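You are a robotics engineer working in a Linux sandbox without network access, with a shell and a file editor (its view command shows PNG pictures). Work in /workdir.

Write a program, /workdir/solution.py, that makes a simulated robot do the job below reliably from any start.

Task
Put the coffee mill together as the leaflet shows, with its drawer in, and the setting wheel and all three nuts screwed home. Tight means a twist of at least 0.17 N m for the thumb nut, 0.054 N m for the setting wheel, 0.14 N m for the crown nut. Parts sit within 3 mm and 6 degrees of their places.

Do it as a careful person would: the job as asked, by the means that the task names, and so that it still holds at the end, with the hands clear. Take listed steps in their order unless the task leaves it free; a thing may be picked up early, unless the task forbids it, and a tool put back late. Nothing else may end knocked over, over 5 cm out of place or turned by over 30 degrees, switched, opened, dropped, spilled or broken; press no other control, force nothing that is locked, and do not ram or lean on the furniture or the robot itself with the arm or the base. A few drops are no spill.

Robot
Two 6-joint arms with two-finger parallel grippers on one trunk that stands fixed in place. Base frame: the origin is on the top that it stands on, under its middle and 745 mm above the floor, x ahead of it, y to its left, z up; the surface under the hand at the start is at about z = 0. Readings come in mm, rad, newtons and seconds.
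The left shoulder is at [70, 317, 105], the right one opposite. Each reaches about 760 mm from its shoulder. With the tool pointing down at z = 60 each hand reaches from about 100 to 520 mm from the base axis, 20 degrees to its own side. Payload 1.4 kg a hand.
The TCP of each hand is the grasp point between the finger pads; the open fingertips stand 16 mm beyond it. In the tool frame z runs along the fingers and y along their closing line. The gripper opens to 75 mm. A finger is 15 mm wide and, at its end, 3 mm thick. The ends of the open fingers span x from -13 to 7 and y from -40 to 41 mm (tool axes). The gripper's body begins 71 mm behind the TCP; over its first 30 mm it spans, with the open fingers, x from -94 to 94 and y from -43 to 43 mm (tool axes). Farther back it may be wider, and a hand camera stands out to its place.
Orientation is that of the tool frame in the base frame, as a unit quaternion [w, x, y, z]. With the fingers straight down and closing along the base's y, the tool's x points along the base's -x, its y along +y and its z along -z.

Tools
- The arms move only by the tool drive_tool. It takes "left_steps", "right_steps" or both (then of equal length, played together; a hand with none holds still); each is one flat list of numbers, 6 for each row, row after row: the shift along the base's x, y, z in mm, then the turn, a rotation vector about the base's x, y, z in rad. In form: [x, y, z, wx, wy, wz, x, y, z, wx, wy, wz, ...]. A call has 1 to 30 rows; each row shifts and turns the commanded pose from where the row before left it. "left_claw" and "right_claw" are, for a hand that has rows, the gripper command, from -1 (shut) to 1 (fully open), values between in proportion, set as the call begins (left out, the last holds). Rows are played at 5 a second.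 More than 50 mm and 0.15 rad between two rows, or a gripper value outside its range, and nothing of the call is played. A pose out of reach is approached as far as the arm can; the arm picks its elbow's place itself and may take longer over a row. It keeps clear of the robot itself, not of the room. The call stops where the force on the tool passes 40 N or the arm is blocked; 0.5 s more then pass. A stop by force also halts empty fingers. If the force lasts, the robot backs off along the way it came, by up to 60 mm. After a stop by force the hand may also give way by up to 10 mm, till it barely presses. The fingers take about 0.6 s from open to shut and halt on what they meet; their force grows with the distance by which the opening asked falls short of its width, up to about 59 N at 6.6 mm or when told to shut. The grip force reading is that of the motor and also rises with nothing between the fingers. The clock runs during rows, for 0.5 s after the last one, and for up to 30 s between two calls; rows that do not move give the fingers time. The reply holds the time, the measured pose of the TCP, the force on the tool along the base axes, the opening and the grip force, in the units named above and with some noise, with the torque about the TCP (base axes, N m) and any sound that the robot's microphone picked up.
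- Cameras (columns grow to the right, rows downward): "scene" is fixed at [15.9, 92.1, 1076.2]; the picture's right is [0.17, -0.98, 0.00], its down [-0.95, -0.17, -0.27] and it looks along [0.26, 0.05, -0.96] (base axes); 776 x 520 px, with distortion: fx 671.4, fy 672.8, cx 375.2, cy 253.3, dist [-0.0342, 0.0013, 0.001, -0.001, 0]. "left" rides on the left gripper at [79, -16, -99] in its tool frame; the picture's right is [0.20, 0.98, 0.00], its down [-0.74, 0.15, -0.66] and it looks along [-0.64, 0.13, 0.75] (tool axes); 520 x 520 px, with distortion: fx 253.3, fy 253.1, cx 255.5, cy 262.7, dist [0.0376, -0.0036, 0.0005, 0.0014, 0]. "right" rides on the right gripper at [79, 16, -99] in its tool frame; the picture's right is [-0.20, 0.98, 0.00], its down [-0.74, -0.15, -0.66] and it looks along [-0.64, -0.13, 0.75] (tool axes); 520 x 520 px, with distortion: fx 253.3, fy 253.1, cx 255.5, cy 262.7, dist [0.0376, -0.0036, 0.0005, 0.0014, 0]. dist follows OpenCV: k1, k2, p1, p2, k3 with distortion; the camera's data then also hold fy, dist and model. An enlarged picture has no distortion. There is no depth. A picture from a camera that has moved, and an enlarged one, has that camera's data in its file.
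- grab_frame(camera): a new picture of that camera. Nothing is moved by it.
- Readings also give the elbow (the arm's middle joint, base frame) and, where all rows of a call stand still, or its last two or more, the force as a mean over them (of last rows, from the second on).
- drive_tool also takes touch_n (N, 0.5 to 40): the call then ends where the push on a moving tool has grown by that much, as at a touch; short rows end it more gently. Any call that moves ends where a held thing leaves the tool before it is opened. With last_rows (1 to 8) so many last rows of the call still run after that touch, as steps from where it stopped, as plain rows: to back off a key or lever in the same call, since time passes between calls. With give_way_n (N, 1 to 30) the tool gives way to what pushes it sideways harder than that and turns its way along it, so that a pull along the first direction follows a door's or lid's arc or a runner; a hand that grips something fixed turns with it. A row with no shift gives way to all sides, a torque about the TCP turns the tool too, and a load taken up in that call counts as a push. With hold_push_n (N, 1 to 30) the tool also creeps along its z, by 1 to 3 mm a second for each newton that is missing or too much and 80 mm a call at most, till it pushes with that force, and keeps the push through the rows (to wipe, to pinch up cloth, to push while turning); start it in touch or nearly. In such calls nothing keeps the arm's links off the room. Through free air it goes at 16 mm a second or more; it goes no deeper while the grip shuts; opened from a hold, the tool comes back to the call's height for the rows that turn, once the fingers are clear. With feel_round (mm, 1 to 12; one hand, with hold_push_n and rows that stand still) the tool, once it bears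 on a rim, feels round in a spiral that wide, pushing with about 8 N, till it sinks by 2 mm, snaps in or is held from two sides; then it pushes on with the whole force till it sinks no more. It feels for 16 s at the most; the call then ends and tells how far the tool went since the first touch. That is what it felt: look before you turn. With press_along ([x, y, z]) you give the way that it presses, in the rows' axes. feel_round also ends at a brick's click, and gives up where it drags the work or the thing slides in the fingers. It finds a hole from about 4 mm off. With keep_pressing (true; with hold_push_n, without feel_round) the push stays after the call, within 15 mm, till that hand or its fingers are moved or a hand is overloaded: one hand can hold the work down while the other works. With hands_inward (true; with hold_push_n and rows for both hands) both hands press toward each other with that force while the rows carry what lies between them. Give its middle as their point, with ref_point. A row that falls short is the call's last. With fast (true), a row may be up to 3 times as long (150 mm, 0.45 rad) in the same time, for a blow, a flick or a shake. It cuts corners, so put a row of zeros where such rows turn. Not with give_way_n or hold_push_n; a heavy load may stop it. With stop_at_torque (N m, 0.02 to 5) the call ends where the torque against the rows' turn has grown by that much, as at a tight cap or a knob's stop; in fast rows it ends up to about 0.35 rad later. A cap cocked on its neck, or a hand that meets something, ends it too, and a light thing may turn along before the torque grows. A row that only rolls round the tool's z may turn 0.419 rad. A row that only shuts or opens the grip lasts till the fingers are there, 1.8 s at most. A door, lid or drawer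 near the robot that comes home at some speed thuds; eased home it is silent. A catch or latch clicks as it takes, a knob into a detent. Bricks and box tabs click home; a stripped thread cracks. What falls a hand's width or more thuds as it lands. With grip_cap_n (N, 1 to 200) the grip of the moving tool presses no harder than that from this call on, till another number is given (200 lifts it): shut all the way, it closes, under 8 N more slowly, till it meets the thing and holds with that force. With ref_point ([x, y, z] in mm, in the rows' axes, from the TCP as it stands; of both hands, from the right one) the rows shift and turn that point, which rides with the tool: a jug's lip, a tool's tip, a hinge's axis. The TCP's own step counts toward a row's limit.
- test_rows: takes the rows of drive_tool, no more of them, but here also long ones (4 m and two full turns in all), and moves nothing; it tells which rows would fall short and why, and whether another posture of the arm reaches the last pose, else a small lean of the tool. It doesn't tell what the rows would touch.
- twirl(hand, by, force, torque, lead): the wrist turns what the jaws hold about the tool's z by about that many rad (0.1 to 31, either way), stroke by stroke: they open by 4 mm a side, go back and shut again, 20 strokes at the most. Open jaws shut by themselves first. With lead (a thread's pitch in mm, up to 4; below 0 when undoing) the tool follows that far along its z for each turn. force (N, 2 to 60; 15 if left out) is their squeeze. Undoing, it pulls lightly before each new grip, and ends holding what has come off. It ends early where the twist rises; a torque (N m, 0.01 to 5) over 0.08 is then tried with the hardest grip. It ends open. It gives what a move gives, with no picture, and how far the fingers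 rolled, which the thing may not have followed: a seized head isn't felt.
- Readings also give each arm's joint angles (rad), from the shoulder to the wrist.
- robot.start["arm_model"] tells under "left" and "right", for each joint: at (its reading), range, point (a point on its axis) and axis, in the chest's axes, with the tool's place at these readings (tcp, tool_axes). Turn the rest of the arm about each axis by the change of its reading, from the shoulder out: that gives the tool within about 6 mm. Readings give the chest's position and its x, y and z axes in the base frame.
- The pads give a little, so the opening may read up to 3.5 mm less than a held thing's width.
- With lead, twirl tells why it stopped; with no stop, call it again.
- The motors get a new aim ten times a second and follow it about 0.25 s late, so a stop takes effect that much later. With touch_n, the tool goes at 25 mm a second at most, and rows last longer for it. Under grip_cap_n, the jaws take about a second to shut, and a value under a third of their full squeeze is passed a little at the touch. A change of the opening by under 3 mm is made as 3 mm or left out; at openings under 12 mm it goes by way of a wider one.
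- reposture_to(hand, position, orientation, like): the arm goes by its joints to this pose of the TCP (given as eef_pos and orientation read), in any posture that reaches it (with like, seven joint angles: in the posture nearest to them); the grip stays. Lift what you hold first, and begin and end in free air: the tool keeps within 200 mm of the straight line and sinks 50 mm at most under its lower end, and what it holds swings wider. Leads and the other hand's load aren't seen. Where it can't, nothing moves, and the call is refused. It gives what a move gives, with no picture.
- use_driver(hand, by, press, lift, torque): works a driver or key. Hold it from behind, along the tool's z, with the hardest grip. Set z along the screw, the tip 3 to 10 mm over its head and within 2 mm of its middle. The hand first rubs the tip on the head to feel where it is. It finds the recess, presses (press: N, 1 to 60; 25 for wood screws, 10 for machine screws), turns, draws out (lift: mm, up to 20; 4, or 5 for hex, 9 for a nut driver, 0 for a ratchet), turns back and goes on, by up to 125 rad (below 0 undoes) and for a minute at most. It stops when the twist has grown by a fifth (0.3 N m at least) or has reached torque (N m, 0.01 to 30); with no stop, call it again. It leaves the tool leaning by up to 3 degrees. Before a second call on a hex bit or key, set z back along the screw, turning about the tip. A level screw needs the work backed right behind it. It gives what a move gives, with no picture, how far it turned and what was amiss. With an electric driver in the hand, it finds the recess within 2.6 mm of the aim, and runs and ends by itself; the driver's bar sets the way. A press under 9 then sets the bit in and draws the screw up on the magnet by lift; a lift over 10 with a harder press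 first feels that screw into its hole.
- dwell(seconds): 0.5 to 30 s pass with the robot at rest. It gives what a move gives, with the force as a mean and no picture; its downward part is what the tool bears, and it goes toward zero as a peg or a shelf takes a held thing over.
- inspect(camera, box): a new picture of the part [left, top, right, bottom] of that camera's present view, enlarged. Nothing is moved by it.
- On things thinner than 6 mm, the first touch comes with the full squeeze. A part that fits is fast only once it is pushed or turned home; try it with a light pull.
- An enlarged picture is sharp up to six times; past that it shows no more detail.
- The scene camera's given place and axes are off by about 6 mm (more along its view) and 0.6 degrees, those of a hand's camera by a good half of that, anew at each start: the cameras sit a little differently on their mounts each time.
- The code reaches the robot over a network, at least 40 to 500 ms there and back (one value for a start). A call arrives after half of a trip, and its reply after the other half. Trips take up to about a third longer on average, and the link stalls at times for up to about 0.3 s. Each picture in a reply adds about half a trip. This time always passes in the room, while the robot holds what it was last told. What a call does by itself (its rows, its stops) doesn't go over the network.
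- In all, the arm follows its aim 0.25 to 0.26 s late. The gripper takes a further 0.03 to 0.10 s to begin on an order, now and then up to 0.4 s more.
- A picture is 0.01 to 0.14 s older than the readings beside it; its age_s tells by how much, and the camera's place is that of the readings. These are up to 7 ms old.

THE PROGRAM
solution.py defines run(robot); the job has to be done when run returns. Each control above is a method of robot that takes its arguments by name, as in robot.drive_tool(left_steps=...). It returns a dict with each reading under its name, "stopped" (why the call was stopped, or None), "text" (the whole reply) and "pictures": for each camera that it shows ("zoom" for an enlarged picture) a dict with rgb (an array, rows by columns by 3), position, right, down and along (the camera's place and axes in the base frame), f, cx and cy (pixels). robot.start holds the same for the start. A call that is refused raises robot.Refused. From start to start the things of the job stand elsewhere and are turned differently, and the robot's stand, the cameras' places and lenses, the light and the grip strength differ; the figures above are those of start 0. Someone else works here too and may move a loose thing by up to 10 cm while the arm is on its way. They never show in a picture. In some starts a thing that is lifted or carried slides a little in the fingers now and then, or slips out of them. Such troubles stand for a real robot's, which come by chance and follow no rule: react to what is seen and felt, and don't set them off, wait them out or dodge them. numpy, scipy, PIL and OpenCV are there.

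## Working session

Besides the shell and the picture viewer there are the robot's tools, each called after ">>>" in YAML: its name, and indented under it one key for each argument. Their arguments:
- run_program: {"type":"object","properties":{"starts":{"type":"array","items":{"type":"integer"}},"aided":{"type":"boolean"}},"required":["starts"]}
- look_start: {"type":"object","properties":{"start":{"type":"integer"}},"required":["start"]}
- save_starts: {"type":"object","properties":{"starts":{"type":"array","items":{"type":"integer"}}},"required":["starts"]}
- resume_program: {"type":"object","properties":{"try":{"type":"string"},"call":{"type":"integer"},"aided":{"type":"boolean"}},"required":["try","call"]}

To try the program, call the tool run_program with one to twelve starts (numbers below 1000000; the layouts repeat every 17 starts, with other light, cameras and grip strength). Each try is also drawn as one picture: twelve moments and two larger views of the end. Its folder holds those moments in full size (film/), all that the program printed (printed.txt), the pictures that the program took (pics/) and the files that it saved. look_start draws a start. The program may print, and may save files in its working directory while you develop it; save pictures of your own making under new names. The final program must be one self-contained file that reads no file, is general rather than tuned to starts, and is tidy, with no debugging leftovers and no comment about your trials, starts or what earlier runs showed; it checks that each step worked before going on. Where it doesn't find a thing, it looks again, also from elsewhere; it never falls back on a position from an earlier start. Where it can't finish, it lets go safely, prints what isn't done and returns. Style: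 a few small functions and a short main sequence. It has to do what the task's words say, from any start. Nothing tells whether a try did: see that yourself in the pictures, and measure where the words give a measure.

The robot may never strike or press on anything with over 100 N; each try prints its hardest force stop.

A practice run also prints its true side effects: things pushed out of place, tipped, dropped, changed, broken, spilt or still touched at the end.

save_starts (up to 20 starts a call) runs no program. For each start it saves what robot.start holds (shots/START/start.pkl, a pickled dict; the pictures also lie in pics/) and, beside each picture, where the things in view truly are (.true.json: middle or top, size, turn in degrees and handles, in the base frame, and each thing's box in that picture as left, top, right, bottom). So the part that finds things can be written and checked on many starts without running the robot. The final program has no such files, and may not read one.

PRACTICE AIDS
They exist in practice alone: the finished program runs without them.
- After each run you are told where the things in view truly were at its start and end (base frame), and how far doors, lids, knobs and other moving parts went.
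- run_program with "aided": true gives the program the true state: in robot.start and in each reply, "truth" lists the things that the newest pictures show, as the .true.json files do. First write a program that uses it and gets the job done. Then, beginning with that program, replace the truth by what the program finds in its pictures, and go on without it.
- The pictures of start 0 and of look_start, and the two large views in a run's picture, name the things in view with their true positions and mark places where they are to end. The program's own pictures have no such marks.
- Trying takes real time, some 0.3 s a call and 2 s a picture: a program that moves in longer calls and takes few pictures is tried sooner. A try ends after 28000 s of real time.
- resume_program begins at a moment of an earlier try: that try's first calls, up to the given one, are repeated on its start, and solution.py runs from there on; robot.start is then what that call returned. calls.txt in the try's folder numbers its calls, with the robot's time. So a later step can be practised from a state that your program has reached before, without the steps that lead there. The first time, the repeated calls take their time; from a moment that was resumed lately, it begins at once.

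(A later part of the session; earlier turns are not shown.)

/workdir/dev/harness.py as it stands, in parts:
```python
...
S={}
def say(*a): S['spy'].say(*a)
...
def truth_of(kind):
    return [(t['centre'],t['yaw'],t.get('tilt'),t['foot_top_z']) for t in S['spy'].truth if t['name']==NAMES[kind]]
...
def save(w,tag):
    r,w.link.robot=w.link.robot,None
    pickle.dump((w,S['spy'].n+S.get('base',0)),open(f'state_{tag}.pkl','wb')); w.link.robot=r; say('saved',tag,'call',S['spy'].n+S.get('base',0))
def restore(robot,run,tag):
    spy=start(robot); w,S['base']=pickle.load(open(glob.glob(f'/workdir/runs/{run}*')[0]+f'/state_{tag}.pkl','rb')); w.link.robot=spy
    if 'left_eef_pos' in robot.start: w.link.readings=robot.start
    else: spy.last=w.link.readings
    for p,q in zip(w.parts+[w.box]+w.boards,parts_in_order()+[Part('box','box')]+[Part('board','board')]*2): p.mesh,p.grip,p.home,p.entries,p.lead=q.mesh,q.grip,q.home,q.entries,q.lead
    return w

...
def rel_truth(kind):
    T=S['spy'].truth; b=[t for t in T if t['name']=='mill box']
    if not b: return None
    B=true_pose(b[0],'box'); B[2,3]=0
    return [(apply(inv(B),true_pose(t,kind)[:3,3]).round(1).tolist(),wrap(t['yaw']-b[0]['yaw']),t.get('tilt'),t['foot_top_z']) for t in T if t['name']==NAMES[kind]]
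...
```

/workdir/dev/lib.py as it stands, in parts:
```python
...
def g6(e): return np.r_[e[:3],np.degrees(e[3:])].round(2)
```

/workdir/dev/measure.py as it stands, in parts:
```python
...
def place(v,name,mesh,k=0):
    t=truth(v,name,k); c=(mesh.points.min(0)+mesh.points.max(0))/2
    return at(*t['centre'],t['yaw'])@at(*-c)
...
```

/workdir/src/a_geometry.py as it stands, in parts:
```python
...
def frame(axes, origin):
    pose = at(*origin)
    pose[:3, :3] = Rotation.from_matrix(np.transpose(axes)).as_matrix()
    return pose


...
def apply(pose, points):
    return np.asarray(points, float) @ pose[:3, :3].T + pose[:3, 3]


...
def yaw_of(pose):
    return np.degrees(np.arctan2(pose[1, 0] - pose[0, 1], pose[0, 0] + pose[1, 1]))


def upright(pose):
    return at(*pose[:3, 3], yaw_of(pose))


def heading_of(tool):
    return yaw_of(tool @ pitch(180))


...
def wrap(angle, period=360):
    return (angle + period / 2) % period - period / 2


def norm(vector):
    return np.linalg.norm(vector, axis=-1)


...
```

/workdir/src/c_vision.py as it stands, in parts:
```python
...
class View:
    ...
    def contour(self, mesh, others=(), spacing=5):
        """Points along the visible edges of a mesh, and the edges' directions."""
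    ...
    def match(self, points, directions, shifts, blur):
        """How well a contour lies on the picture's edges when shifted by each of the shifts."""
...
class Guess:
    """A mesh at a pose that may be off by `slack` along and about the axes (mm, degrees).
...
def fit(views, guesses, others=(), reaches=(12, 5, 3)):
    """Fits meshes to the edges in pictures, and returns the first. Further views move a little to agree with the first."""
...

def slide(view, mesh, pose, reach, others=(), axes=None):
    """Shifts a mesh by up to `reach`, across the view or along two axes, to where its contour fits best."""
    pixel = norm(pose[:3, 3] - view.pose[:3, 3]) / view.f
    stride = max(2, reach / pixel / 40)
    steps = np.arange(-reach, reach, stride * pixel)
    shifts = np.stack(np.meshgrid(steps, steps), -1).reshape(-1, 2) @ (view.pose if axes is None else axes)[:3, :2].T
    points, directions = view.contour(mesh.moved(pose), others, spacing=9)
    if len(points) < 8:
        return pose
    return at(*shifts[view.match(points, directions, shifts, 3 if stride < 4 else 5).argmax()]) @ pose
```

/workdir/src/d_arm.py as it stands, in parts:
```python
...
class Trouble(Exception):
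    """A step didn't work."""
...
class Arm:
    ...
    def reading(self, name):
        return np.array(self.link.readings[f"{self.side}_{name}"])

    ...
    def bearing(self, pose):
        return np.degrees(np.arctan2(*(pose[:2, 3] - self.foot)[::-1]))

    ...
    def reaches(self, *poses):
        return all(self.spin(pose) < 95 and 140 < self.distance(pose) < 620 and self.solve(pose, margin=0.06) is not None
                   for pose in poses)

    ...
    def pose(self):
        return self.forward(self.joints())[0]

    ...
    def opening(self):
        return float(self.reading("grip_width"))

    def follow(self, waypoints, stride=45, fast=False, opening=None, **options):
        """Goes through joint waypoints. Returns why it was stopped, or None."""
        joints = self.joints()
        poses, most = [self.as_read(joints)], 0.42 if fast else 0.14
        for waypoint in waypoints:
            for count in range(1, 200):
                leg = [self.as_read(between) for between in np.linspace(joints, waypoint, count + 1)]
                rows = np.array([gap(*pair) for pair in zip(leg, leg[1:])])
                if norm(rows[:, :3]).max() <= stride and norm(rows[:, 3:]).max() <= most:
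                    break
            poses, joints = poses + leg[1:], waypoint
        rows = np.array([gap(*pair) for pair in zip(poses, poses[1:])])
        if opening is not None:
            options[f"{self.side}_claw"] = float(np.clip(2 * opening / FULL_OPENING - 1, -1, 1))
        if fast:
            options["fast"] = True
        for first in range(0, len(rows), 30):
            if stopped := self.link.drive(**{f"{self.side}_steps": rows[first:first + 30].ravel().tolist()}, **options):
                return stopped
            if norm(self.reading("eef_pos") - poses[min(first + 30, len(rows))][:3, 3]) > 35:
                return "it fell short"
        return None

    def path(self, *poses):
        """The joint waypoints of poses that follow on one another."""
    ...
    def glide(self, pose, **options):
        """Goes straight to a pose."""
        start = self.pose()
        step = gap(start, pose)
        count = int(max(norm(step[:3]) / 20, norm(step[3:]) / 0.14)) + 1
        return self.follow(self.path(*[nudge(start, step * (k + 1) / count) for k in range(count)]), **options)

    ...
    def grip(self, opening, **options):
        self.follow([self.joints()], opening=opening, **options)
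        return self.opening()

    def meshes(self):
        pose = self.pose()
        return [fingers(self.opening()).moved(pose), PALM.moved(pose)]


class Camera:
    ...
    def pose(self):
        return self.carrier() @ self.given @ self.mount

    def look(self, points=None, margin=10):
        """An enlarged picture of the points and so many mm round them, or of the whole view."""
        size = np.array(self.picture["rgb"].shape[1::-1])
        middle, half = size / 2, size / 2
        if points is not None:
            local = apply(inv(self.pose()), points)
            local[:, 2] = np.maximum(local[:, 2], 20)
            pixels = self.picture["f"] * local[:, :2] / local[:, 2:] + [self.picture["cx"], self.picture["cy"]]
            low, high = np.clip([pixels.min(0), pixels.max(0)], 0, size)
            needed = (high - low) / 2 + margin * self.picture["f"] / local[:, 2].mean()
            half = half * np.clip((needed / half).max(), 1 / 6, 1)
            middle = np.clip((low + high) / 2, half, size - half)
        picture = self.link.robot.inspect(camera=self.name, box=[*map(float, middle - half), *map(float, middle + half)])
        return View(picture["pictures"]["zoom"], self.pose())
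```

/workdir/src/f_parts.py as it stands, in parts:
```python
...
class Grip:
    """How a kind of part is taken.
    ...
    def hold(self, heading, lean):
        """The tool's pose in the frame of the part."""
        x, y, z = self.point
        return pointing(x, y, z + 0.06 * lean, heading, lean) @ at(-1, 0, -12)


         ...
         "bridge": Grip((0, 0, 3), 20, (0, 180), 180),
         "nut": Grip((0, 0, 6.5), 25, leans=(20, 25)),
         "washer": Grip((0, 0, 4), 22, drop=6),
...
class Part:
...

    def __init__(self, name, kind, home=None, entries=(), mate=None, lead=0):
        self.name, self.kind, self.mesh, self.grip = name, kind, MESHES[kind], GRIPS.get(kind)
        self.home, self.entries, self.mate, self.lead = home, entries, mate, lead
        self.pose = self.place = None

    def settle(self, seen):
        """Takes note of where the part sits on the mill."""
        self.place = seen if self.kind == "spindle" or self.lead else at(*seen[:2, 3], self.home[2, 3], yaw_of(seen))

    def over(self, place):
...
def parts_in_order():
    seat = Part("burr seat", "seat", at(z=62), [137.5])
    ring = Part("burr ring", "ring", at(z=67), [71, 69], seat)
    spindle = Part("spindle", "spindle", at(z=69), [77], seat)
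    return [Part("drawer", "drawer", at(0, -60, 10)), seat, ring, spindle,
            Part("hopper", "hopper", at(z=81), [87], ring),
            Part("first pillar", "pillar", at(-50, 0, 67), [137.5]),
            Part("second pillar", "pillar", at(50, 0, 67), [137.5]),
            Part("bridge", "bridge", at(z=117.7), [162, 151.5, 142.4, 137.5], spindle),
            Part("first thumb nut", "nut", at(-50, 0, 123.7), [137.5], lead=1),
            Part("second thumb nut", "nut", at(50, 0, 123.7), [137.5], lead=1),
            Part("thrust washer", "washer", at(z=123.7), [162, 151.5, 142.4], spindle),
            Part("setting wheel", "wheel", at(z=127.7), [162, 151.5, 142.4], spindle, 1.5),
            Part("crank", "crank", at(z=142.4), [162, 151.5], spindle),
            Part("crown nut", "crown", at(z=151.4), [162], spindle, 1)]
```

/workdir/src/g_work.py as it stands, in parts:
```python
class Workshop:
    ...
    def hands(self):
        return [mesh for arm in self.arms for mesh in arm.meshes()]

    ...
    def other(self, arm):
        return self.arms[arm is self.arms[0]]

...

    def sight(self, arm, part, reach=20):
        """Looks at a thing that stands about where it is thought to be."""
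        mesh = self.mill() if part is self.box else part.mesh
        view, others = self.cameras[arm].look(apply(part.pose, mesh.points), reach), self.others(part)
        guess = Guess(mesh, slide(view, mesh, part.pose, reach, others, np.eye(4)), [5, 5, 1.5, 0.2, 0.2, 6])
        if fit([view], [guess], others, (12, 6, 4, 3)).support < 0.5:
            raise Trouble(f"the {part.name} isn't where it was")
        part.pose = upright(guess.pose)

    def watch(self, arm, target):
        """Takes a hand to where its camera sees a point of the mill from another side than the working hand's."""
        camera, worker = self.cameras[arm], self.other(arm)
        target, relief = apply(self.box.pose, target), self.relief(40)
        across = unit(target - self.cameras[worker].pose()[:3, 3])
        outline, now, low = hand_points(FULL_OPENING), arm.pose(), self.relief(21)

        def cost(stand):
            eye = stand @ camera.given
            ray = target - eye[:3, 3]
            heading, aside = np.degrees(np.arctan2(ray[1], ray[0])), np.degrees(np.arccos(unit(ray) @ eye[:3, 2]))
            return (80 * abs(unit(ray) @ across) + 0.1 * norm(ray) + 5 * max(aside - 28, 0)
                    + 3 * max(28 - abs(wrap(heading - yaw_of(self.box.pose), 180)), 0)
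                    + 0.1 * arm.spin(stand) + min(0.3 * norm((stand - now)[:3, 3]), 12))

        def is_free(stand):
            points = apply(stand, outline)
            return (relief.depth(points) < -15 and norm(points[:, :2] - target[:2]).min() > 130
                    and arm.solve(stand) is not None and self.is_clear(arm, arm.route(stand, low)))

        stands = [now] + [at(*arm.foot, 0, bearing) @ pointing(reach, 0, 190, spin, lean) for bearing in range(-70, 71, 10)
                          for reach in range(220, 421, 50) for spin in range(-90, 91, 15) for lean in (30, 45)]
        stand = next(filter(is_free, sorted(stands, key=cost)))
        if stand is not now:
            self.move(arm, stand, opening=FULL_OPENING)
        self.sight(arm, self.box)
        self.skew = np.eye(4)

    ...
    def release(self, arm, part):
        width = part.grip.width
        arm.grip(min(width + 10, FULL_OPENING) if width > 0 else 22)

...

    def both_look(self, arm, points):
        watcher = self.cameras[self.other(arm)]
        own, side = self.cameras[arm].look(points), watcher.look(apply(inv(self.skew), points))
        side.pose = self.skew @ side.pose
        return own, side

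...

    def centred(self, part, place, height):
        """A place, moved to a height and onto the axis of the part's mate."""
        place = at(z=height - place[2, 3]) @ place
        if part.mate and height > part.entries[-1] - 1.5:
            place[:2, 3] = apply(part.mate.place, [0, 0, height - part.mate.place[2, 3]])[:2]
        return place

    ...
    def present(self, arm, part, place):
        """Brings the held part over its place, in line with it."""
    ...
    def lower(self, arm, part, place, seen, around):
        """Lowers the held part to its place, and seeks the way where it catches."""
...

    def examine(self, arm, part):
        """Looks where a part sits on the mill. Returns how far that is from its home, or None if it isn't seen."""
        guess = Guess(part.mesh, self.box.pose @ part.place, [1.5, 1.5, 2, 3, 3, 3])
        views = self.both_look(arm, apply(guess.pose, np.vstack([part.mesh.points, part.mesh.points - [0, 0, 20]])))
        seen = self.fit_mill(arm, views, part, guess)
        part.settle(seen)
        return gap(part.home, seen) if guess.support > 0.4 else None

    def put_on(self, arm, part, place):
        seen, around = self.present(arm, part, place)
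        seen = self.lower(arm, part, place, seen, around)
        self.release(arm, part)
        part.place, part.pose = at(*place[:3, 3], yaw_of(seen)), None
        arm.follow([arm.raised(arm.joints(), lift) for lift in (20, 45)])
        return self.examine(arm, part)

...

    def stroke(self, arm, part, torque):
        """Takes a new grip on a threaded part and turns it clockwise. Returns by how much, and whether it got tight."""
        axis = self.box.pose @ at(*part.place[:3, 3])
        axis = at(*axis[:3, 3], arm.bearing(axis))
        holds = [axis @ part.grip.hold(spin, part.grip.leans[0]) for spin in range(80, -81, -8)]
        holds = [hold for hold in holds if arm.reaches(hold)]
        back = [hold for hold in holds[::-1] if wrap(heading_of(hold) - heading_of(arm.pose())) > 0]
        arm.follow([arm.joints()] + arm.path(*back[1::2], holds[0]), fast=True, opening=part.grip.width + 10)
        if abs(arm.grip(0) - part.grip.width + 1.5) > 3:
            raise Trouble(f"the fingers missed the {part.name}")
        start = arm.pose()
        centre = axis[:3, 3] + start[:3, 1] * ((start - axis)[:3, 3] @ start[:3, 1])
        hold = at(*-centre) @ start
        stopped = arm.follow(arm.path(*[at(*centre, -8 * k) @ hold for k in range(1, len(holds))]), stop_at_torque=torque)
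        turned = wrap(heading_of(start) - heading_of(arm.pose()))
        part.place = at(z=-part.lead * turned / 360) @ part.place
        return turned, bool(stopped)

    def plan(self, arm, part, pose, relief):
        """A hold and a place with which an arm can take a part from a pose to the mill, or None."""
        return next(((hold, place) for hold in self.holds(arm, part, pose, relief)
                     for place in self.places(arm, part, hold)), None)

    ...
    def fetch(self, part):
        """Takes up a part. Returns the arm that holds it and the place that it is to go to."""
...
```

View /workdir/v/a.png

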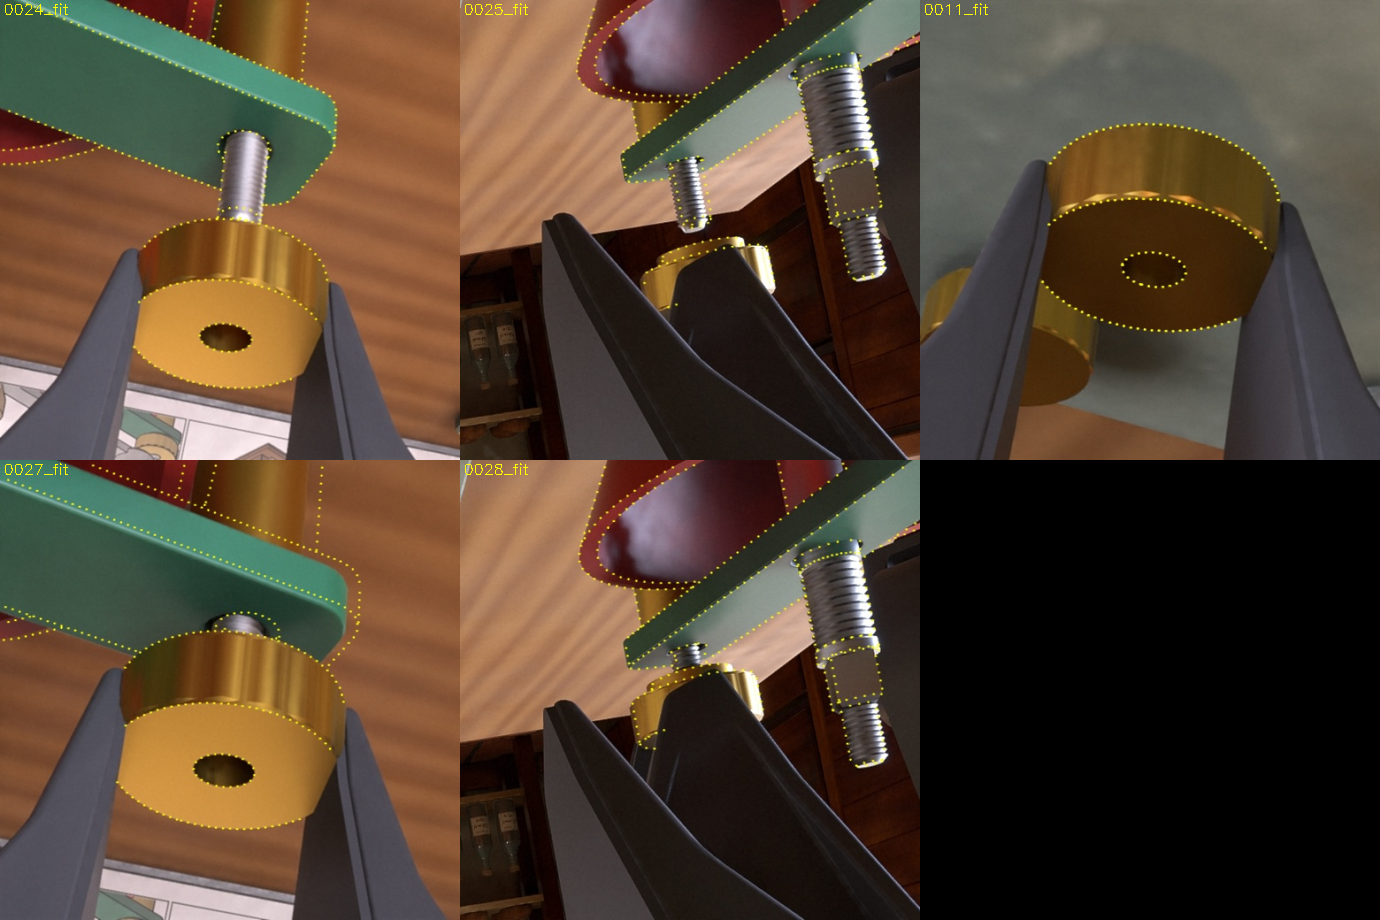

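```bash
cd /workdir; python3 - <<'E'
p='src/c_vision.py'; s=open(p).read()
old=s[s.index('def slide('):]
new='''def slide(view, mesh, pose, reach, others=(), axes=None, yaws=(0,)):
    """Shifts a mesh by up to `reach`, across the view or along two axes, and turns it, to where its contour fits best."""
    pixel = norm(pose[:3, 3] - view.pose[:3, 3]) / view.f
    stride = max(2, reach / pixel / 40)
    steps = np.arange(-reach, reach, stride * pixel)
    shifts = np.stack(np.meshgrid(steps, steps), -1).reshape(-1, 2) @ (view.pose if axes is None else axes)[:3, :2].T
    best = (0, pose)
    for yaw in yaws:
        points, directions = view.contour(mesh.moved(pose @ at(yaw=yaw)), others, spacing=9)
        if len(points) >= 8:
            scores = view.match(points, directions, shifts, 3 if stride < 4 else 5) / len(points)
            best = max(best, (scores.max(), at(*shifts[scores.argmax()]) @ pose @ at(yaw=yaw)), key=lambda pair: pair[0])
    return best[1]
'''
s=s.replace(old,new); open(p,'w').write(s)

p='src/d_arm.py'; s=open(p).read()
s=s.replace('''    def follow(self, waypoints, stride=45, fast=False, opening=None, **options):
        """Goes through joint waypoints. Returns why it was stopped, or None."""
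        joints = self.joints()
''','''    def follow(self, waypoints, stride=45, fast=False, opening=None, start=None, **options):
        """Goes through joint waypoints, from where it is or from the last one. Returns why it was stopped, or None."""
        joints = self.joints() if start is None else start
''')
s=s.replace('''    def look(self, points=None, margin=10):''','''    def look(self, points=None, margin=10, least=0):''')
s=s.replace('''            needed = (high - low) / 2 + margin * self.picture["f"] / local[:, 2].mean()
''','''            scale = self.picture["f"] / local[:, 2].mean()
            needed = np.maximum((high - low) / 2 + margin * scale, least / 2 * scale)
''')
open(p,'w').write(s)

p='src/f_parts.py'; s=open(p).read()
s=s.replace('''        self.place = seen if self.kind == "spindle" or self.lead else at(*seen[:2, 3], self.home[2, 3], yaw_of(seen))
''','''        x, y = (seen if self.kind in ("seat", "ring", "hopper", "bridge") else self.home)[:2, 3]
        self.place = seen if self.kind == "spindle" else at(x, y, (seen if self.lead else self.home)[2, 3], yaw_of(seen))
''')
s=s.replace("lead=0):\n        self.name","lead=0, torque=0):\n        self.name").replace("self.home, self.entries, self.mate, self.lead = home, entries, mate, lead","self.home, self.entries, self.mate, self.lead, self.torque = home, entries, mate, lead, torque")
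s=s.replace("[137.5], lead=1)","[137.5], lead=1, torque=0.25)").replace("spindle, 1.5)","spindle, 1.5, 0.12)").replace("spindle, 1)]","spindle, 1, 0.2)]")
s=s.replace('"nut": Grip((0, 0, 6.5), 25, leans=(20, 25))','"nut": Grip((0, 0, 6), 25, leans=(20, 25), drop=5.5)')
s=s.replace("[137.5]),","[137.5, 122]),").replace("142.4, 137.5], spindle","142.4, 137.5, 122], spindle").replace('at(z=62), [137.5])','at(z=62), [137.5, 122])')
open(p,'w').write(s)

p='src/g_work.py'; s=open(p).read()
old=s[s.index('    def sight(self'):s.index('    def watch(self')]
new='''    def sight(self, arm, part, reach=20):
        """Looks at a thing that stands about where it is thought to be."""
        mesh = self.mill() if part is self.box else part.mesh
        for reach, yaws in ((reach, [0]), (40, range(-40, 41, 4) if part.grip.symmetry > 15 else [0])):
            view, others = self.cameras[arm].look(apply(part.pose, mesh.points), reach + 5), self.others(part)
            guess = Guess(mesh, slide(view, mesh, part.pose, reach, others, np.eye(4), yaws), [5, 5, 1.5, 0.2, 0.2, 6])
            if fit([view], [guess], others, (12, 6, 4, 3)).support > 0.55:
                part.pose = upright(guess.pose)
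                return
        raise Trouble(f"the {part.name} isn't where it was")

'''
s=s.replace(old,new)
old=s[s.index('    def both_look(self'):s.index('    def centred(self')]
new='''    def both_look(self, arm, points, load, reach):
        """Takes a picture of some points with either hand, and lines both up on the mill, the working hand and its load."""
        watcher = self.other(arm)
        own = self.cameras[arm].look(points, least=100)
        side = self.cameras[watcher].look(apply(inv(self.skew), points), least=110)
        side.pose = self.skew @ side.pose
        hand, mill = sum(load, arm.meshes()[0]), self.mill()
        moved = slide(side, mill, self.box.pose, reach, [hand, *self.hands()]) @ inv(self.box.pose)
        self.box.pose = moved @ self.box.pose
        stand, shifts = mill.moved(self.box.pose), np.mgrid[-6:7, -6:7, -5:6].reshape(3, -1).T * reach / 6
        score = (own.match(*own.contour(stand, [hand, *self.hands()], 9), shifts, 3)
                 + side.match(*side.contour(hand, [stand, *watcher.meshes()], 9), -shifts, 3))
        shift = at(*shifts[score.argmax()])
        self.box.pose, side.pose = shift @ self.box.pose, shift @ side.pose
        return own, side

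    def fit_mill(self, arm, views, part, guess, *loose):
        """Fits a part, the mill and some loose parts of it to both hands' views. Returns the part's pose on the mill."""
        box = Guess(self.mill(part, *loose), self.box.pose, [1.5, 1.5, 1, 0.3, 0.3, 1.5])
        box.first = upright(box.pose)
        mates = [Guess(mate.mesh, self.box.pose @ mate.place, [0.5, 0.5, 1, 0.5, 0.5, 5]) for mate in loose]
        fit(views, [guess, box, *mates], self.others(part, self.box), (12, 6, 4, 3))
        self.skew, self.box.pose = views[1].pose @ inv(self.cameras[self.other(arm)].pose()), box.pose
        for mate, found in zip(loose, mates):
            mate.settle(inv(box.pose) @ found.pose)
        return inv(box.pose) @ guess.pose

    def compare(self, arm, part, around=None):
        """Looks at the held part and the mill with both hands, closely where points of the mill are given.

        Returns the part's pose in the box's frame.
        """
        held = self.held(arm, part)
        load = part.mesh.moved(held.pose)
        points = np.vstack([load.points, apply(self.box.pose, self.mill().points if around is None else around)])
        views = self.both_look(arm, points, [load], 9 if around is None else 4)
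        seen = self.fit_mill(arm, views, part, held, *([part.mate] if part.mate and around is not None else []))
        self.hold, part.pose = inv(held.pose) @ arm.pose(), held.pose
        return seen

'''
s=s.replace(old,new)
old=s[s.index('    def examine(self'):s.index('    def put_on(self')]
new='''    def examine(self, arm, part):
        """Looks where a part sits on the mill. Returns how far that is from its home, or None if it isn't seen."""
        points = apply(self.box.pose @ part.place, np.vstack([part.mesh.points, part.mesh.points - [0, 0, 20]]))
        views = self.both_look(arm, points, [], 6)
        guess = Guess(part.mesh, self.box.pose @ part.place, [1.5, 1.5, 2, 3, 3, 3])
        seen = self.fit_mill(arm, views, part, guess)
        part.settle(seen)
        return gap(part.home, seen) if guess.support > 0.4 else None

'''
s=s.replace(old,new)
old=s[s.index('    def stroke(self'):s.index('    def plan(self')]
new='''    def sweep(self, arm, part):
        """The tool's poses, clockwise and 7.5 degrees apart, in which an arm can hold a part that is on the mill."""
        axis = self.box.pose @ part.place
        holds = [at(*axis[:3, 3], arm.bearing(axis)) @ part.grip.hold(spin, 20) for spin in np.arange(75, -76, -7.5)]
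        return [hold for hold in holds if arm.reaches(hold)]

    def wind(self, arm, part, end):
        """Turns the gripped part clockwise till the tool is at a pose, and goes back open. Returns if it got tight."""
        start, joints = arm.pose(), arm.joints()
        centre = (self.box.pose @ part.place)[:3, 3]
        centre += start[:3, 1] * ((start[:3, 3] - centre) @ start[:3, 1])
        angles = np.arange(7.5, (heading_of(start) - heading_of(end)) % 360 + 4, 7.5)
        waypoints = arm.path(*[at(*centre, -angle) @ at(*-centre) @ start for angle in angles])
        stopped = arm.follow(waypoints, stop_at_torque=part.torque)
        part.place = at(z=part.lead * wrap(heading_of(arm.pose()) - heading_of(start)) / 360) @ part.place
        if stopped:
            arm.grip(part.grip.width + 16)
        else:
            arm.follow([waypoints[-1], *waypoints[::-3], joints], start=waypoints[-1], fast=True, opening=part.grip.width + 16)
        return bool(stopped) and "torque" in stopped

    def stroke(self, arm, part):
        """Takes a new grip on a threaded part and turns it. Returns if it got tight."""
        self.sight(arm, self.box, 6)
        holds = self.sweep(arm, part)
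        miss = gap(arm.pose(), holds[0])
        if norm(miss[3:]) > 0.1:
            arm.follow(arm.path(*[hold for hold in holds[::-1] if wrap(heading_of(hold) - heading_of(arm.pose())) > 0]))
            self.sight(arm, self.box, 6)
            holds = self.sweep(arm, part)
        for _ in range(2):
            if norm(gap(arm.pose(), holds[0])[:3]) > 2:
                arm.glide(holds[0])
        self.miss = gap(holds[0], arm.pose())
        if abs(arm.grip(0) - part.grip.width + 1.5) > 3:
            raise Trouble(f"the fingers missed the {part.name}")
        return self.wind(arm, part, holds[-1])

'''
s=s.replace(old,new); open(p,'w').write(s)
p='dev/harness.py'; s=open(p).read()
s=s.replace("p.mesh,p.grip,p.home,p.entries,p.lead=q.mesh,q.grip,q.home,q.entries,q.lead","p.__dict__.update({k:v for k,v in q.__dict__.items() if k not in('pose','place','mate')})")
open(p,'w').write(s)
E
cat > solution.py <<'E'
import sys; sys.path.insert(0,'/workdir/dev')
from harness import *
def run(robot):
    w=restore(robot,'032_start9','nut1'); L,R=w.arms; arm=L
    S['quiet']=('fit_mill','sight','check_hold','calibrate')
    for q in w.parts[5:7]: q.settle(q.place)
    p=w.parts[8]; p.place=p.home
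    def state(*tag): say(*tag,rel_truth(p.kind),arm.reading('force'),arm.reading('wrist_torque'),arm.opening(),truth_of('box')[0][:2])
    w.sight(arm,w.box); h=w.sweep(arm,p)[5]
    arm.glide(at(z=25)@h,opening=41); w.sight(arm,w.box); h=w.sweep(arm,p)[5]; arm.glide(h); arm.glide(h); arm.grip(0)
    c=(w.box.pose@p.place)[:3,3]
    for d in [-3]*8+[3]*8+[-3]*8:
        a=arm.pose(); arm.follow(arm.path(at(*c,d)@at(*-c)@a)); S['spy'].inspect(camera='scene',box=[100,100,600,433])
        say(d,round(heading_of(arm.pose()),1),arm.reading('wrist_torque'),[t[1] for t in rel_truth('nut')][:1],truth_of('box')[0][:2])
    w.release(arm,p); arm.shift(z=40)
    p=w.parts[9]; arm,place=w.fetch(p)
    seen,around=w.present(arm,p,place); seen=w.lower(arm,p,place,seen,around); state('down')
    p.place,p.pose=at(*place[:2,3],seen[2,3]),None
    tight=w.wind(arm,p,w.sweep(arm,p)[-1]); n=0
    for k in range(20):
        tight=w.stroke(arm,p); n+=tight; state(k,tight,w.miss[:3].round(1),round(p.place[2,3],1))
        if n>=2: break
    arm.shift(z=30); say(w.examine(arm,p)); save(w,'nut2')
E
```

```text
(no output)
```

>>> resume_program:
  try: "032_start9"
  call: 520
  aided: true

```text
start 9: the program ran to its end; ended at 1215 s after 160 calls; force stops 0; side effects: none; picture: runs/033_start9/film.png
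truly, at the start (base frame, mm): mill box middle [298.0, 214.0, 69.0], turned -80.0 degrees; grounds drawer middle [275.0, 508.0, 29.0], turned -87.0 degrees; burr seat middle [288.0, 375.0, 21.0], turned 3.0 degrees; burr ring middle [417.0, 449.0, 18.0], turned -87.0 degrees; burr spindle middle [426.0, 374.0, 64.0], turned -87.0 degrees; bean hopper middle [424.0, -169.0, 24.0], turned -89.0 degrees; brass pillar middle [417.0, 551.0, 33.0], turned -87.0 degrees; brass pillar middle [419.0, 506.0, 33.0], turned -87.0 degrees; bearing bridge middle [392.0, -79.0, 19.0], turned 1.0 degrees; thrust washer middle [257.0, -81.0, 18.0], turned -89.0 degrees; mill crank middle [330.0, -17.0, 34.0], turned 1.0 degrees; thumb nut middle [243.0, -142.0, 14.0], turned -89.0 degrees; thumb nut middle [244.0, -197.0, 14.0], turned -89.0 degrees; setting wheel middle [308.0, -136.0, 13.0], turned -89.0 degrees; crown nut middle [309.0, -196.0, 17.0], turned -89.0 degrees; crank board middle [343.0, -105.0, 8.0], turned -89.0 degrees
truly, at the end (base frame, mm): mill box middle [199.0, 138.0, 69.0], turned -106.0 degrees; grounds drawer middle [185.0, 142.0, 31.0], turned -106.0 degrees; burr seat middle [207.0, 136.0, 66.0], turned -106.0 degrees; burr ring middle [207.0, 136.0, 77.0], turned 168.0 degrees; burr spindle middle [207.0, 136.0, 111.0], turned -169.0 degrees; bean hopper middle [207.0, 135.0, 97.0], turned -105.0 degrees; brass pillar middle [222.0, 184.0, 92.0], turned -167.0 degrees; brass pillar middle [193.0, 89.0, 92.0], turned -174.0 degrees; bearing bridge middle [207.0, 136.0, 120.0], turned -106.0 degrees; thrust washer middle [257.0, -82.0, 18.0], turned -89.0 degrees; mill crank middle [330.0, -18.0, 34.0], turned 1.0 degrees; thumb nut middle [221.0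, 184.0, 129.0], turned -41.0 degrees; thumb nut middle [193.0, 88.0, 129.0], turned -44.0 degrees; setting wheel middle [308.0, -136.0, 13.0], turned -89.0 degrees; crank board middle [343.0, -105.0, 8.0], turned -89.0 degrees; leaflet middle [604.0, 189.0, 133.0], turned -90.0 degrees
```

```bash
cd /workdir; cut -c1-230 runs/033_start9/out.txt
```

```text
[8 t=954] -3 -1.0 [0.38 0.16 0.04] [76.0] ([201.0, 134.0, 69.0], -102.0)
[10 t=956] -3 -3.9 [0.15 0.04 0.12] [73.0] ([201.0, 134.0, 69.0], -102.0)
[12 t=958] -3 -6.8 [0.41 0.15 0.09] [70.0] ([201.0, 134.0, 69.0], -102.0)
[14 t=959] -3 -9.8 [0.29 0.15 0.1 ] [68.0] ([201.0, 134.0, 69.0], -102.0)
[16 t=961] -3 -11.5 [0.46 0.09 0.33] [67.0] ([201.0, 134.0, 69.0], -102.0)
[18 t=963] -3 -13.8 [0.01 0.11 0.44] [65.0] ([201.0, 134.0, 69.0], -102.0)
[20 t=964] -3 -16.4 [0.13 0.01 0.45] [64.0] ([201.0, 135.0, 69.0], -103.0)
[22 t=966] -3 -19.6 [0.05 0.07 0.41] [63.0] ([200.0, 138.0, 69.0], -105.0)
[24 t=968] 3 -19.5 [-0.26  0.11 -0.07] [63.0] ([200.0, 138.0, 69.0], -105.0)
[26 t=970] 3 -17.6 [ 0.38 -0.01 -0.09] [64.0] ([200.0, 137.0, 69.0], -105.0)
[28 t=972] 3 -14.7 [ 0.29  0.02 -0.09] [67.0] ([200.0, 137.0, 69.0], -105.0)
[30 t=973] 3 -11.9 [-0.01 -0.29 -0.15] [70.0] ([200.0, 137.0, 69.0], -105.0)
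[32 t=975] 3 -8.7 [ 0.3   0.01 -0.19] [73.0] ([200.0, 137.0, 69.0], -105.0)
[34 t=977] 3 -5.5 [ 0.15 -0.25 -0.13] [77.0] ([200.0, 137.0, 69.0], -105.0)
[36 t=978] 3 -2.6 [ 0.11 -0.22 -0.15] [80.0] ([200.0, 137.0, 69.0], -105.0)
[38 t=980] 3 0.4 [-0.06 -0.24 -0.18] [83.0] ([200.0, 137.0, 69.0], -105.0)
[40 t=982] -3 -0.4 [-0.26 -0.08  0.13] [82.0] ([200.0, 137.0, 69.0], -105.0)
[42 t=984] -3 -3.2 [-0.2  -0.08  0.12] [79.0] ([200.0, 137.0, 69.0], -105.0)
[44 t=985] -3 -6.0 [-0.12  0.25  0.14] [76.0] ([200.0, 137.0, 69.0], -105.0)
[46 t=987] -3 -9.5 [0.06 0.28 0.13] [73.0] ([200.0, 137.0, 69.0], -105.0)
[48 t=989] -3 -11.6 [0.23 0.02 0.3 ] [71.0] ([199.0, 137.0, 69.0], -105.0)
[50 t=990] -3 -13.8 [-0.16  0.03  0.34] [69.0] ([199.0, 137.0, 69.0], -105.0)
[52 t=992] -3 -16.3 [ 0.04 -0.04  0.43] [66.0] ([199.0, 137.0, 69.0], -105.0)
[54 t=994] -3 -19.4 [-0.15  0.1   0.44] [65.0] ([199.0, 138.0, 69.0], -106.0)
[73 t=1030]     seen (52.64,7.38,143.8) yaw 78.4 tilt 0.6
[76 t=1035]     seen (49.39,0.60,142.7) yaw 78.1 tilt 0.2
[79 t=1038]     seen (50.43,-0.38,142.7) yaw 77.9 tilt 0.2
[82 t=1041]     seen (48.91,-0.40,133.1) yaw 78.0 tilt 0.2
[85 t=1044]     seen (49.13,-0.11,129.5) yaw 77.9 tilt 0.2
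[85 t=1044] down [([-49.3, 0.2, 123.0], 64.0, 0, [123.0, 135.0]), ([50.4, 0.8, 129.0], 73.0, 0, [129.0, 141.0])] [ 0.7 -1.4  3.1] [0.23 0.   0.01] 22.4 ([199.0, 138.0, 69.0], -106.0)
[93 t=1066] 0 False [-0.7 -0.8  0.5] 128.8 [([-49.3, 0.2, 123.0], 64.0, 0, [123.0, 135.0]), ([50.4, 0.8, 129.0], 165.0, 0, [129.0, 141.0])] [-1.2  2.5 -2.2] [-0.01  0.04 -0.02] 41.3 ([199.0, 138.0, 69.0], -106.0)
[98 t=1077] 1 False [-0.1 -1.1  1.2] 128.4 [([-49.3, 0.2, 123.0], 64.0, 0, [123.0, 135.0]), ([50.4, 0.8, 128.0], 15.0, 0, [128.0, 140.0])] [-0.3  2.2 -1.7] [-0.02  0.04 -0.03] 40.6 ([199.0, 138.0, 69.0], -106.0)
[102 t=1087] 2 False [-0.1  0.8  1.4] 127.9 [([-50.3, -0.0, 123.0], 64.0, 0, [123.0, 135.0]), ([50.4, 0.8, 128.0], -138.0, 0, [128.0, 140.0])] [-0.3  0.1 -0.7] [ 0.   -0.03 -0.05] 41.0 ([199.0, 138.0, 69.0], -106.0)
[106 t=1097] 3 False [-0.4 -0.1  0.7] 127.5 [([-50.3, -0.0, 123.0], 64.0, 0, [123.0, 135.0]), ([49.4, 0.5, 127.0], 74.0, 0, [127.0, 139.0])] [ 0.7  0.9 -1.3] [-0.04 -0.01 -0.01] 41.3 ([199.0, 138.0, 69.0], -106.0)
[110 t=1107] 4 False [ 0.4 -0.2  0.4] 127.1 [([-50.3, -0.0, 123.0], 64.0, 0, [123.0, 135.0]), ([49.4, 0.5, 127.0], -77.0, 0, [127.0, 139.0])] [-0.9  2.3 -1. ] [ 0.03  0.03 -0.01] 40.6 ([199.0, 138.0, 69.0], -106.0)
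[114 t=1118] 5 False [-0.1  0.7  1.3] 126.7 [([-50.3, -0.0, 123.0], 64.0, 0, [123.0, 135.0]), ([49.7, -0.5, 127.0], 133.0, 0, [127.0, 139.0])] [ 0.5  0.1 -0.2] [-0.01  0.02 -0.05] 41.0 ([199.0, 138.0, 69.0], -106.0)
[118 t=1128] 6 False [ 0.6 -0.5  1.6] 126.3 [([-50.3, -0.0, 123.0], 64.0, 0, [123.0, 135.0]), ([49.7, -0.5, 126.0], -15.0, 0, [126.0, 138.0])] [ 0.4  0.6 -1.3] [-0.01  0.   -0.06] 41.3 ([199.0, 138.0, 69.0], -106.0)
[122 t=1138] 7 False [ 0.4 -0.2  1.5] 125.9 [([-50.3, -0.0, 123.0], 64.0, 0, [123.0, 135.0]), ([49.4, 0.5, 126.0], -165.0, 0, [126.0, 138.0])] [-1.5  1.3 -2.1] [-0.03 -0.01 -0.03] 40.6 ([199.0, 138.0, 69.0], -106.0)
[128 t=1150] 8 False [ 0.6 -0.4  0.2] 125.4 [([-50.3, -0.0, 123.0], 64.0, 0, [123.0, 135.0]), ([49.4, 0.5, 125.0], 41.0, 0, [125.0, 137.0])] [ 0.3  3.6 -2.4] [-0.01  0.03 -0.05] 41.1 ([199.0, 138.0, 69.0], -106.0)
[132 t=1161] 9 False [ 0.1 -1.2 -1.5] 125.0 [([-50.3, -0.0, 123.0], 65.0, 0, [123.0, 135.0]), ([49.4, 0.5, 125.0], -106.0, 0, [125.0, 137.0])] [-0.8  2.1 -2.2] [-0.01  0.   -0.05] 41.3 ([199.0, 138.0, 69.0], -106.0)
[137 t=1169]    >> drive_tool stopped in row 8 (left hand): the torque grew by the amount asked; the commanded pose is now the measured one stopped in row 8 (left hand): the torque grew by the amount asked; the commanded pose is n
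[138 t=1170] 10 True [-1.   1.  -1.5] 124.9 [([-50.3, -0.0, 123.0], 65.0, 0, [123.0, 135.0]), ([49.4, 0.5, 125.0], -153.0, 0, [125.0, 137.0])] [0.7 0.9 0.1] [-0.01  0.03  0.  ] 40.6 ([199.0, 138.0, 69.0], -106.0)
[144 t=1185] 11 False [-0.2  0.1 -1.6] 124.5 [([-50.3, -0.0, 123.0], 65.0, 0, [123.0, 135.0]), ([49.4, 0.5, 124.0], 56.0, 0, [124.0, 136.0])] [ 1.   0.5 -0.8] [-0.04 -0.07 -0.02] 41.4 ([199.0, 138.0, 69.0], -106.0)
[149 t=1196] 12 False [-0.8 -0.1 -0.2] 124.1 [([-50.3, -0.0, 123.0], 65.0, 0, [123.0, 135.0]), ([49.7, -0.5, 124.0], -94.0, 0, [124.0, 136.0])] [ 0.1 -0.7 -0.4] [0.   0.03 0.  ] 41.3 ([199.0, 138.0, 69.0], -106.0)
[153 t=1206] 13 False [-1.1 -0.9  0.4] 123.7 [([-50.3, -0.0, 123.0], 65.0, 0, [123.0, 135.0]), ([49.7, -0.5, 124.0], 117.0, 0, [124.0, 136.0])] [-0.8  2.2 -3. ] [-0.08  0.01 -0.05] 41.4 ([199.0, 138.0, 69.0], -106.0)
[156 t=1211]    >> drive_tool stopped in row 8 (left hand): the torque grew by the amount asked; the commanded pose is now the measured one stopped in row 8 (left hand): the torque grew by the amount asked; the commanded pose is n
[157 t=1212] 14 True [-0.4  0.2  1. ] 123.5 [([-50.3, -0.0, 123.0], 65.0, 0, [123.0, 135.0]), ([49.7, -0.5, 123.0], 62.0, 0, [123.0, 135.0])] [ 0.7  0.3 -0.7] [ 0.02 -0.02 -0.03] 40.6 ([199.0, 138.0, 69.0], -106.0)
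[160 t=1214] [-0.6  -0.29 -0.2  -0.01  0.   -0.02]
[160 t=1214] saved nut2 call 680
```

```bash
cd /workdir
cat > solution.py <<'E'
import sys; sys.path.insert(0,'/workdir/dev')
from harness import *
def run(robot):
    w=restore(robot,'033_start9','nut2'); L,R=w.arms; arm=L
    S['quiet']=('fit_mill','sight','check_hold','calibrate')
    def state(*tag): say(*tag,rel_truth(p.kind),rel_truth('spindle'),arm.reading('force'),arm.reading('wrist_torque'),truth_of('box')[0][:2])
    p=w.parts[10]; arm,place=w.fetch(p); say(arm.side,'miss',g6(w.miss),arm.opening())
    r=w.put_on(arm,p,place); state('put',r if r is None else g6(r)); save(w,'washer')
    p=w.parts[11]; arm,place=w.fetch(p); say(arm.side,'miss',g6(w.miss),arm.opening())
    p.grip.drop=11
    seen,around=w.present(arm,p,place); seen=w.lower(arm,p,place,seen,around); state('down')
    for k in range(2):
        arm.shift(z=-4); seen=w.compare(arm,p,around); state('more')
    save(w,'wheelon')
    p.place,p.pose=at(*place[:2,3],seen[2,3]),None
    tight=w.wind(arm,p,w.sweep(arm,p)[-1]); n=0
    for k in range(4):
        tight=w.stroke(arm,p); n+=tight; state(k,tight,round(p.place[2,3],1))
    save(w,'wheel4')
E
```

```text
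(no output)
```

>>> resume_program:
  try: "033_start9"
  call: 680
  aided: true

```text
start 9: the program ran to its end; ended at 1395 s after 105 calls; force stops 0; side effects: none; picture: runs/034_start9/film.png
truly, at the start (base frame, mm): mill box middle [298.0, 214.0, 69.0], turned -80.0 degrees; grounds drawer middle [275.0, 508.0, 29.0], turned -87.0 degrees; burr seat middle [288.0, 375.0, 21.0], turned 3.0 degrees; burr ring middle [417.0, 449.0, 18.0], turned -87.0 degrees; burr spindle middle [426.0, 374.0, 64.0], turned -87.0 degrees; bean hopper middle [424.0, -169.0, 24.0], turned -89.0 degrees; brass pillar middle [417.0, 551.0, 33.0], turned -87.0 degrees; brass pillar middle [419.0, 506.0, 33.0], turned -87.0 degrees; bearing bridge middle [392.0, -79.0, 19.0], turned 1.0 degrees; thrust washer middle [257.0, -81.0, 18.0], turned -89.0 degrees; mill crank middle [330.0, -17.0, 34.0], turned 1.0 degrees; thumb nut middle [243.0, -142.0, 14.0], turned -89.0 degrees; thumb nut middle [244.0, -197.0, 14.0], turned -89.0 degrees; setting wheel middle [308.0, -136.0, 13.0], turned -89.0 degrees; crown nut middle [309.0, -196.0, 17.0], turned -89.0 degrees; crank board middle [343.0, -105.0, 8.0], turned -89.0 degrees
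truly, at the end (base frame, mm): mill box middle [202.0, 139.0, 69.0], turned -105.0 degrees; grounds drawer middle [188.0, 142.0, 31.0], turned -105.0 degrees; burr seat middle [210.0, 136.0, 66.0], turned -105.0 degrees; burr ring middle [210.0, 136.0, 77.0], turned 169.0 degrees; burr spindle middle [210.0, 136.0, 111.0], turned -171.0 degrees; bean hopper middle [210.0, 136.0, 97.0], turned -104.0 degrees; brass pillar middle [224.0, 184.0, 92.0], turned -166.0 degrees; brass pillar middle [197.0, 89.0, 92.0], turned -172.0 degrees; bearing bridge middle [211.0, 136.0, 120.0], turned -105.0 degrees; thrust washer middle [210.0, 136.0, 125.0], turned -70.0 degrees; mill crank middle [334.0, -17.0, 34.0], turned 1.0 degrees; thumb nut middle [224.0, 185.0, 129.0], turned -40.0 degrees; thumb nut middle [197.0, 88.0, 129.0], turned -42.0 degrees; setting wheel middle [210.0, 136.0, 136.0], turned -29.0 degrees; crown nut middle [312.0, -194.0, 17.0], turned -90.0 degrees; crank board middle [346.0, -104.0, 8.0], turned -90.0 degrees
```

```bash
cd /workdir; cut -c1-230 runs/034_start9/out.txt
```

```text
[10 t=1231] left miss [-0.16  0.03 -0.9  -0.01 -0.04  0.12] 19.4
[16 t=1244]     seen (3.50,1.94,182.3) yaw 29.3 tilt 0.8 [ 0.53 -0.03 69.46]
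[19 t=1248]     seen (0.27,0.71,166.5) yaw 29.4 tilt 0.5 [-0.2   0.3  69.71]
[22 t=1251]     seen (0.18,1.41,156.7) yaw 29.2 tilt 0.4 [ 0.06  0.32 69.73]
[25 t=1254]     seen (-0.55,-0.16,144.7) yaw 28.8 tilt 0.3 [ 0.11  0.36 69.64]
[28 t=1257]     seen (-0.77,0.01,136.6) yaw 28.5 tilt 0.1 [ 0.13  0.4  69.76]
[31 t=1260]     seen (-0.83,-0.17,127.0) yaw 28.4 tilt 0.3 [ 0.16  0.32 69.65]
[35 t=1265] put [-0.21  0.24 -0.17  0.3  -0.02 27.51] [([-0.1, -0.3, 123.0], 37.0, 0, [123.0, 127.0])] [([-0.4, 0.7, 69.5], -63.0, 0, [59.0, 162.0])] [-0.5  1.4 -2. ] [ 0.   -0.01 -0.03] ([202.0, 138.0, 69.0], -105.0)
[35 t=1265] saved washer call 715
[47 t=1291] left miss [ 0.1   0.57  0.92 -0.17  0.14 -0.05] 31.7
[52 t=1301]     seen (2.61,-0.61,182.2) yaw 75.1 tilt 0.7 [ 0.16  0.32 69.65]
[58 t=1310]     seen (-0.84,0.87,167.6) yaw 75.5 tilt 0.4 [-0.26  0.19 69.49]
[63 t=1316]     seen (0.31,-0.77,166.7) yaw 75.6 tilt 0.2 [-0.35 -0.11 69.5 ]
[66 t=1320]     seen (0.48,0.41,166.3) yaw 75.5 tilt 0.1 [-0.47 -0.11 69.24]
[69 t=1323]     seen (-0.70,0.43,157.3) yaw 75.5 tilt 0.1 [-0.36 -0.14 69.49]
[72 t=1326]     seen (-1.19,0.02,147.8) yaw 75.4 tilt 0.3 [-0.32 -0.42 69.31]
[75 t=1329]     seen (-0.74,-0.08,137.9) yaw 75.5 tilt 0.4 [-0.28 -0.56 69.16]
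[75 t=1329] down [([-1.4, 0.5, 138.0], 76.0, 1, [137.0, 148.0])] [([-0.4, 0.7, 69.5], -63.0, 0, [59.0, 162.0])] [-0.2 -0.8  0.5] [0.04 0.02 0.01] ([202.0, 138.0, 69.0], -105.0)
[78 t=1332]     seen (-0.34,0.07,134.6) yaw 76.1 tilt 0.5 [-0.28 -0.5  69.04]
[78 t=1332] more [([-0.4, 0.7, 134.0], 76.0, 1, [134.0, 144.0])] [([-0.4, 0.7, 69.5], -63.0, 0, [59.0, 162.0])] [ 0.6 -2.   1.4] [0.06 0.03 0.02] ([202.0, 138.0, 69.0], -105.0)
[81 t=1335]     seen (-0.75,-0.39,133.1) yaw 76.6 tilt 0.6 [-0.21 -0.87 69.02]
[81 t=1335] more [([-1.1, -0.5, 133.0], 76.0, 1, [132.0, 143.0])] [([-0.1, -0.3, 69.5], -63.0, 1, [59.0, 163.0])] [-0.4 -0.7  3.8] [0.07 0.03 0.  ] ([202.0, 138.0, 69.0], -105.0)
[81 t=1335] saved wheelon call 761
[89 t=1357] 0 False 132.0 [([-0.1, -0.3, 132.0], 167.0, 0, [132.0, 142.0])] [([-0.1, -0.3, 69.5], 138.0, 0, [59.0, 162.0])] [-0.3 -1.   0.6] [ 0.04 -0.02 -0.01] ([202.0, 138.0, 69.0], -105.0)
[95 t=1370] 1 False 131.4 [([-0.1, -0.3, 132.0], 16.0, 0, [132.0, 142.0])] [([-0.1, -0.3, 69.5], 115.0, 0, [59.0, 162.0])] [-0.8  3.2 -1.7] [-0.07  0.01 -0.04] ([202.0, 138.0, 69.0], -105.0)
[100 t=1382] 2 False 130.8 [([0.8, 0.0, 132.0], -134.0, 0, [131.0, 142.0])] [([0.8, 0.0, 69.5], 20.0, 0, [59.0, 162.0])] [-2.   3.  -2.3] [ 0.01 -0.02 -0.06] ([202.0, 139.0, 69.0], -105.0)
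[105 t=1394] 3 False 130.1 [([0.8, 0.0, 131.0], 76.0, 0, [131.0, 141.0])] [([0.8, 0.0, 69.5], -66.0, 0, [59.0, 162.0])] [-0.6  2.7 -1.8] [-0.05 -0.01 -0.01] ([202.0, 139.0, 69.0], -105.0)
[105 t=1394] saved wheel4 call 785
```

```bash
cd /workdir; python3 - <<'E'
p='src/g_work.py'; s=open(p).read()
s=s.replace("waypoints = arm.path(*[at(*centre, -angle) @ at(*-centre) @ start for angle in angles])\n","waypoints = arm.path(*[at(*centre, -angle) @ at(*-centre) @ at(z=-part.push) @ start for angle in [0, *angles]])\n")
s=s.replace("arm.follow([waypoints[-1], *waypoints[::-3], joints], start=waypoints[-1], fast=True, opening=part.grip.width + 16)",
"back = arm.path(*[at(*centre, -angle) @ at(*-centre) @ start for angle in angles[::-3]])\n            if part.push:\n                self.miss = np.r_[arm.reading('force'), arm.reading('wrist_torque')]\n                arm.follow(back[:1], start=waypoints[-1])\n                waypoints = back[:1]\n            arm.follow([*back, joints], start=waypoints[-1], fast=True, opening=part.grip.width + 16)")
open(p,'w').write(s)
p='src/f_parts.py'; s=open(p).read()
s=s.replace("        self.pose = self.place = None\n","        self.pose = self.place = None\n        self.push = 0\n")
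open(p,'w').write(s)
E
cat > solution.py <<'E'
import sys; sys.path.insert(0,'/workdir/dev')
from harness import *
def run(robot):
    w=restore(robot,'034_start9','wheel4'); L,R=w.arms; arm=L
    S['quiet']=('fit_mill','sight','check_hold','calibrate')
    p=w.parts[11]; p.place=at(z=131); p.torque=0.2
    def yaws():
        S['spy'].inspect(camera='right',box=[100,100,420,420]); a,b=rel_truth('wheel')[0],rel_truth('spindle')[0]; return a[1],b[1],a[3],b[3]
    y0=yaws(); n=0
    for k in range(14):
        p.push=10
        tight=w.stroke(arm,p); n+=tight; y=yaws()
        say(k,tight,'wheel',wrap(y[0]-y0[0]+90)-90,'spindle',wrap(y[1]-y0[1]+90)-90,y[2:],w.miss,truth_of('box')[0][:2]); y0=y
        p.place=at(z=y[2][0]); save(w,f'w{k}') if k%2 else None
        if n>=3: break
E
```

```text
(no output)
```

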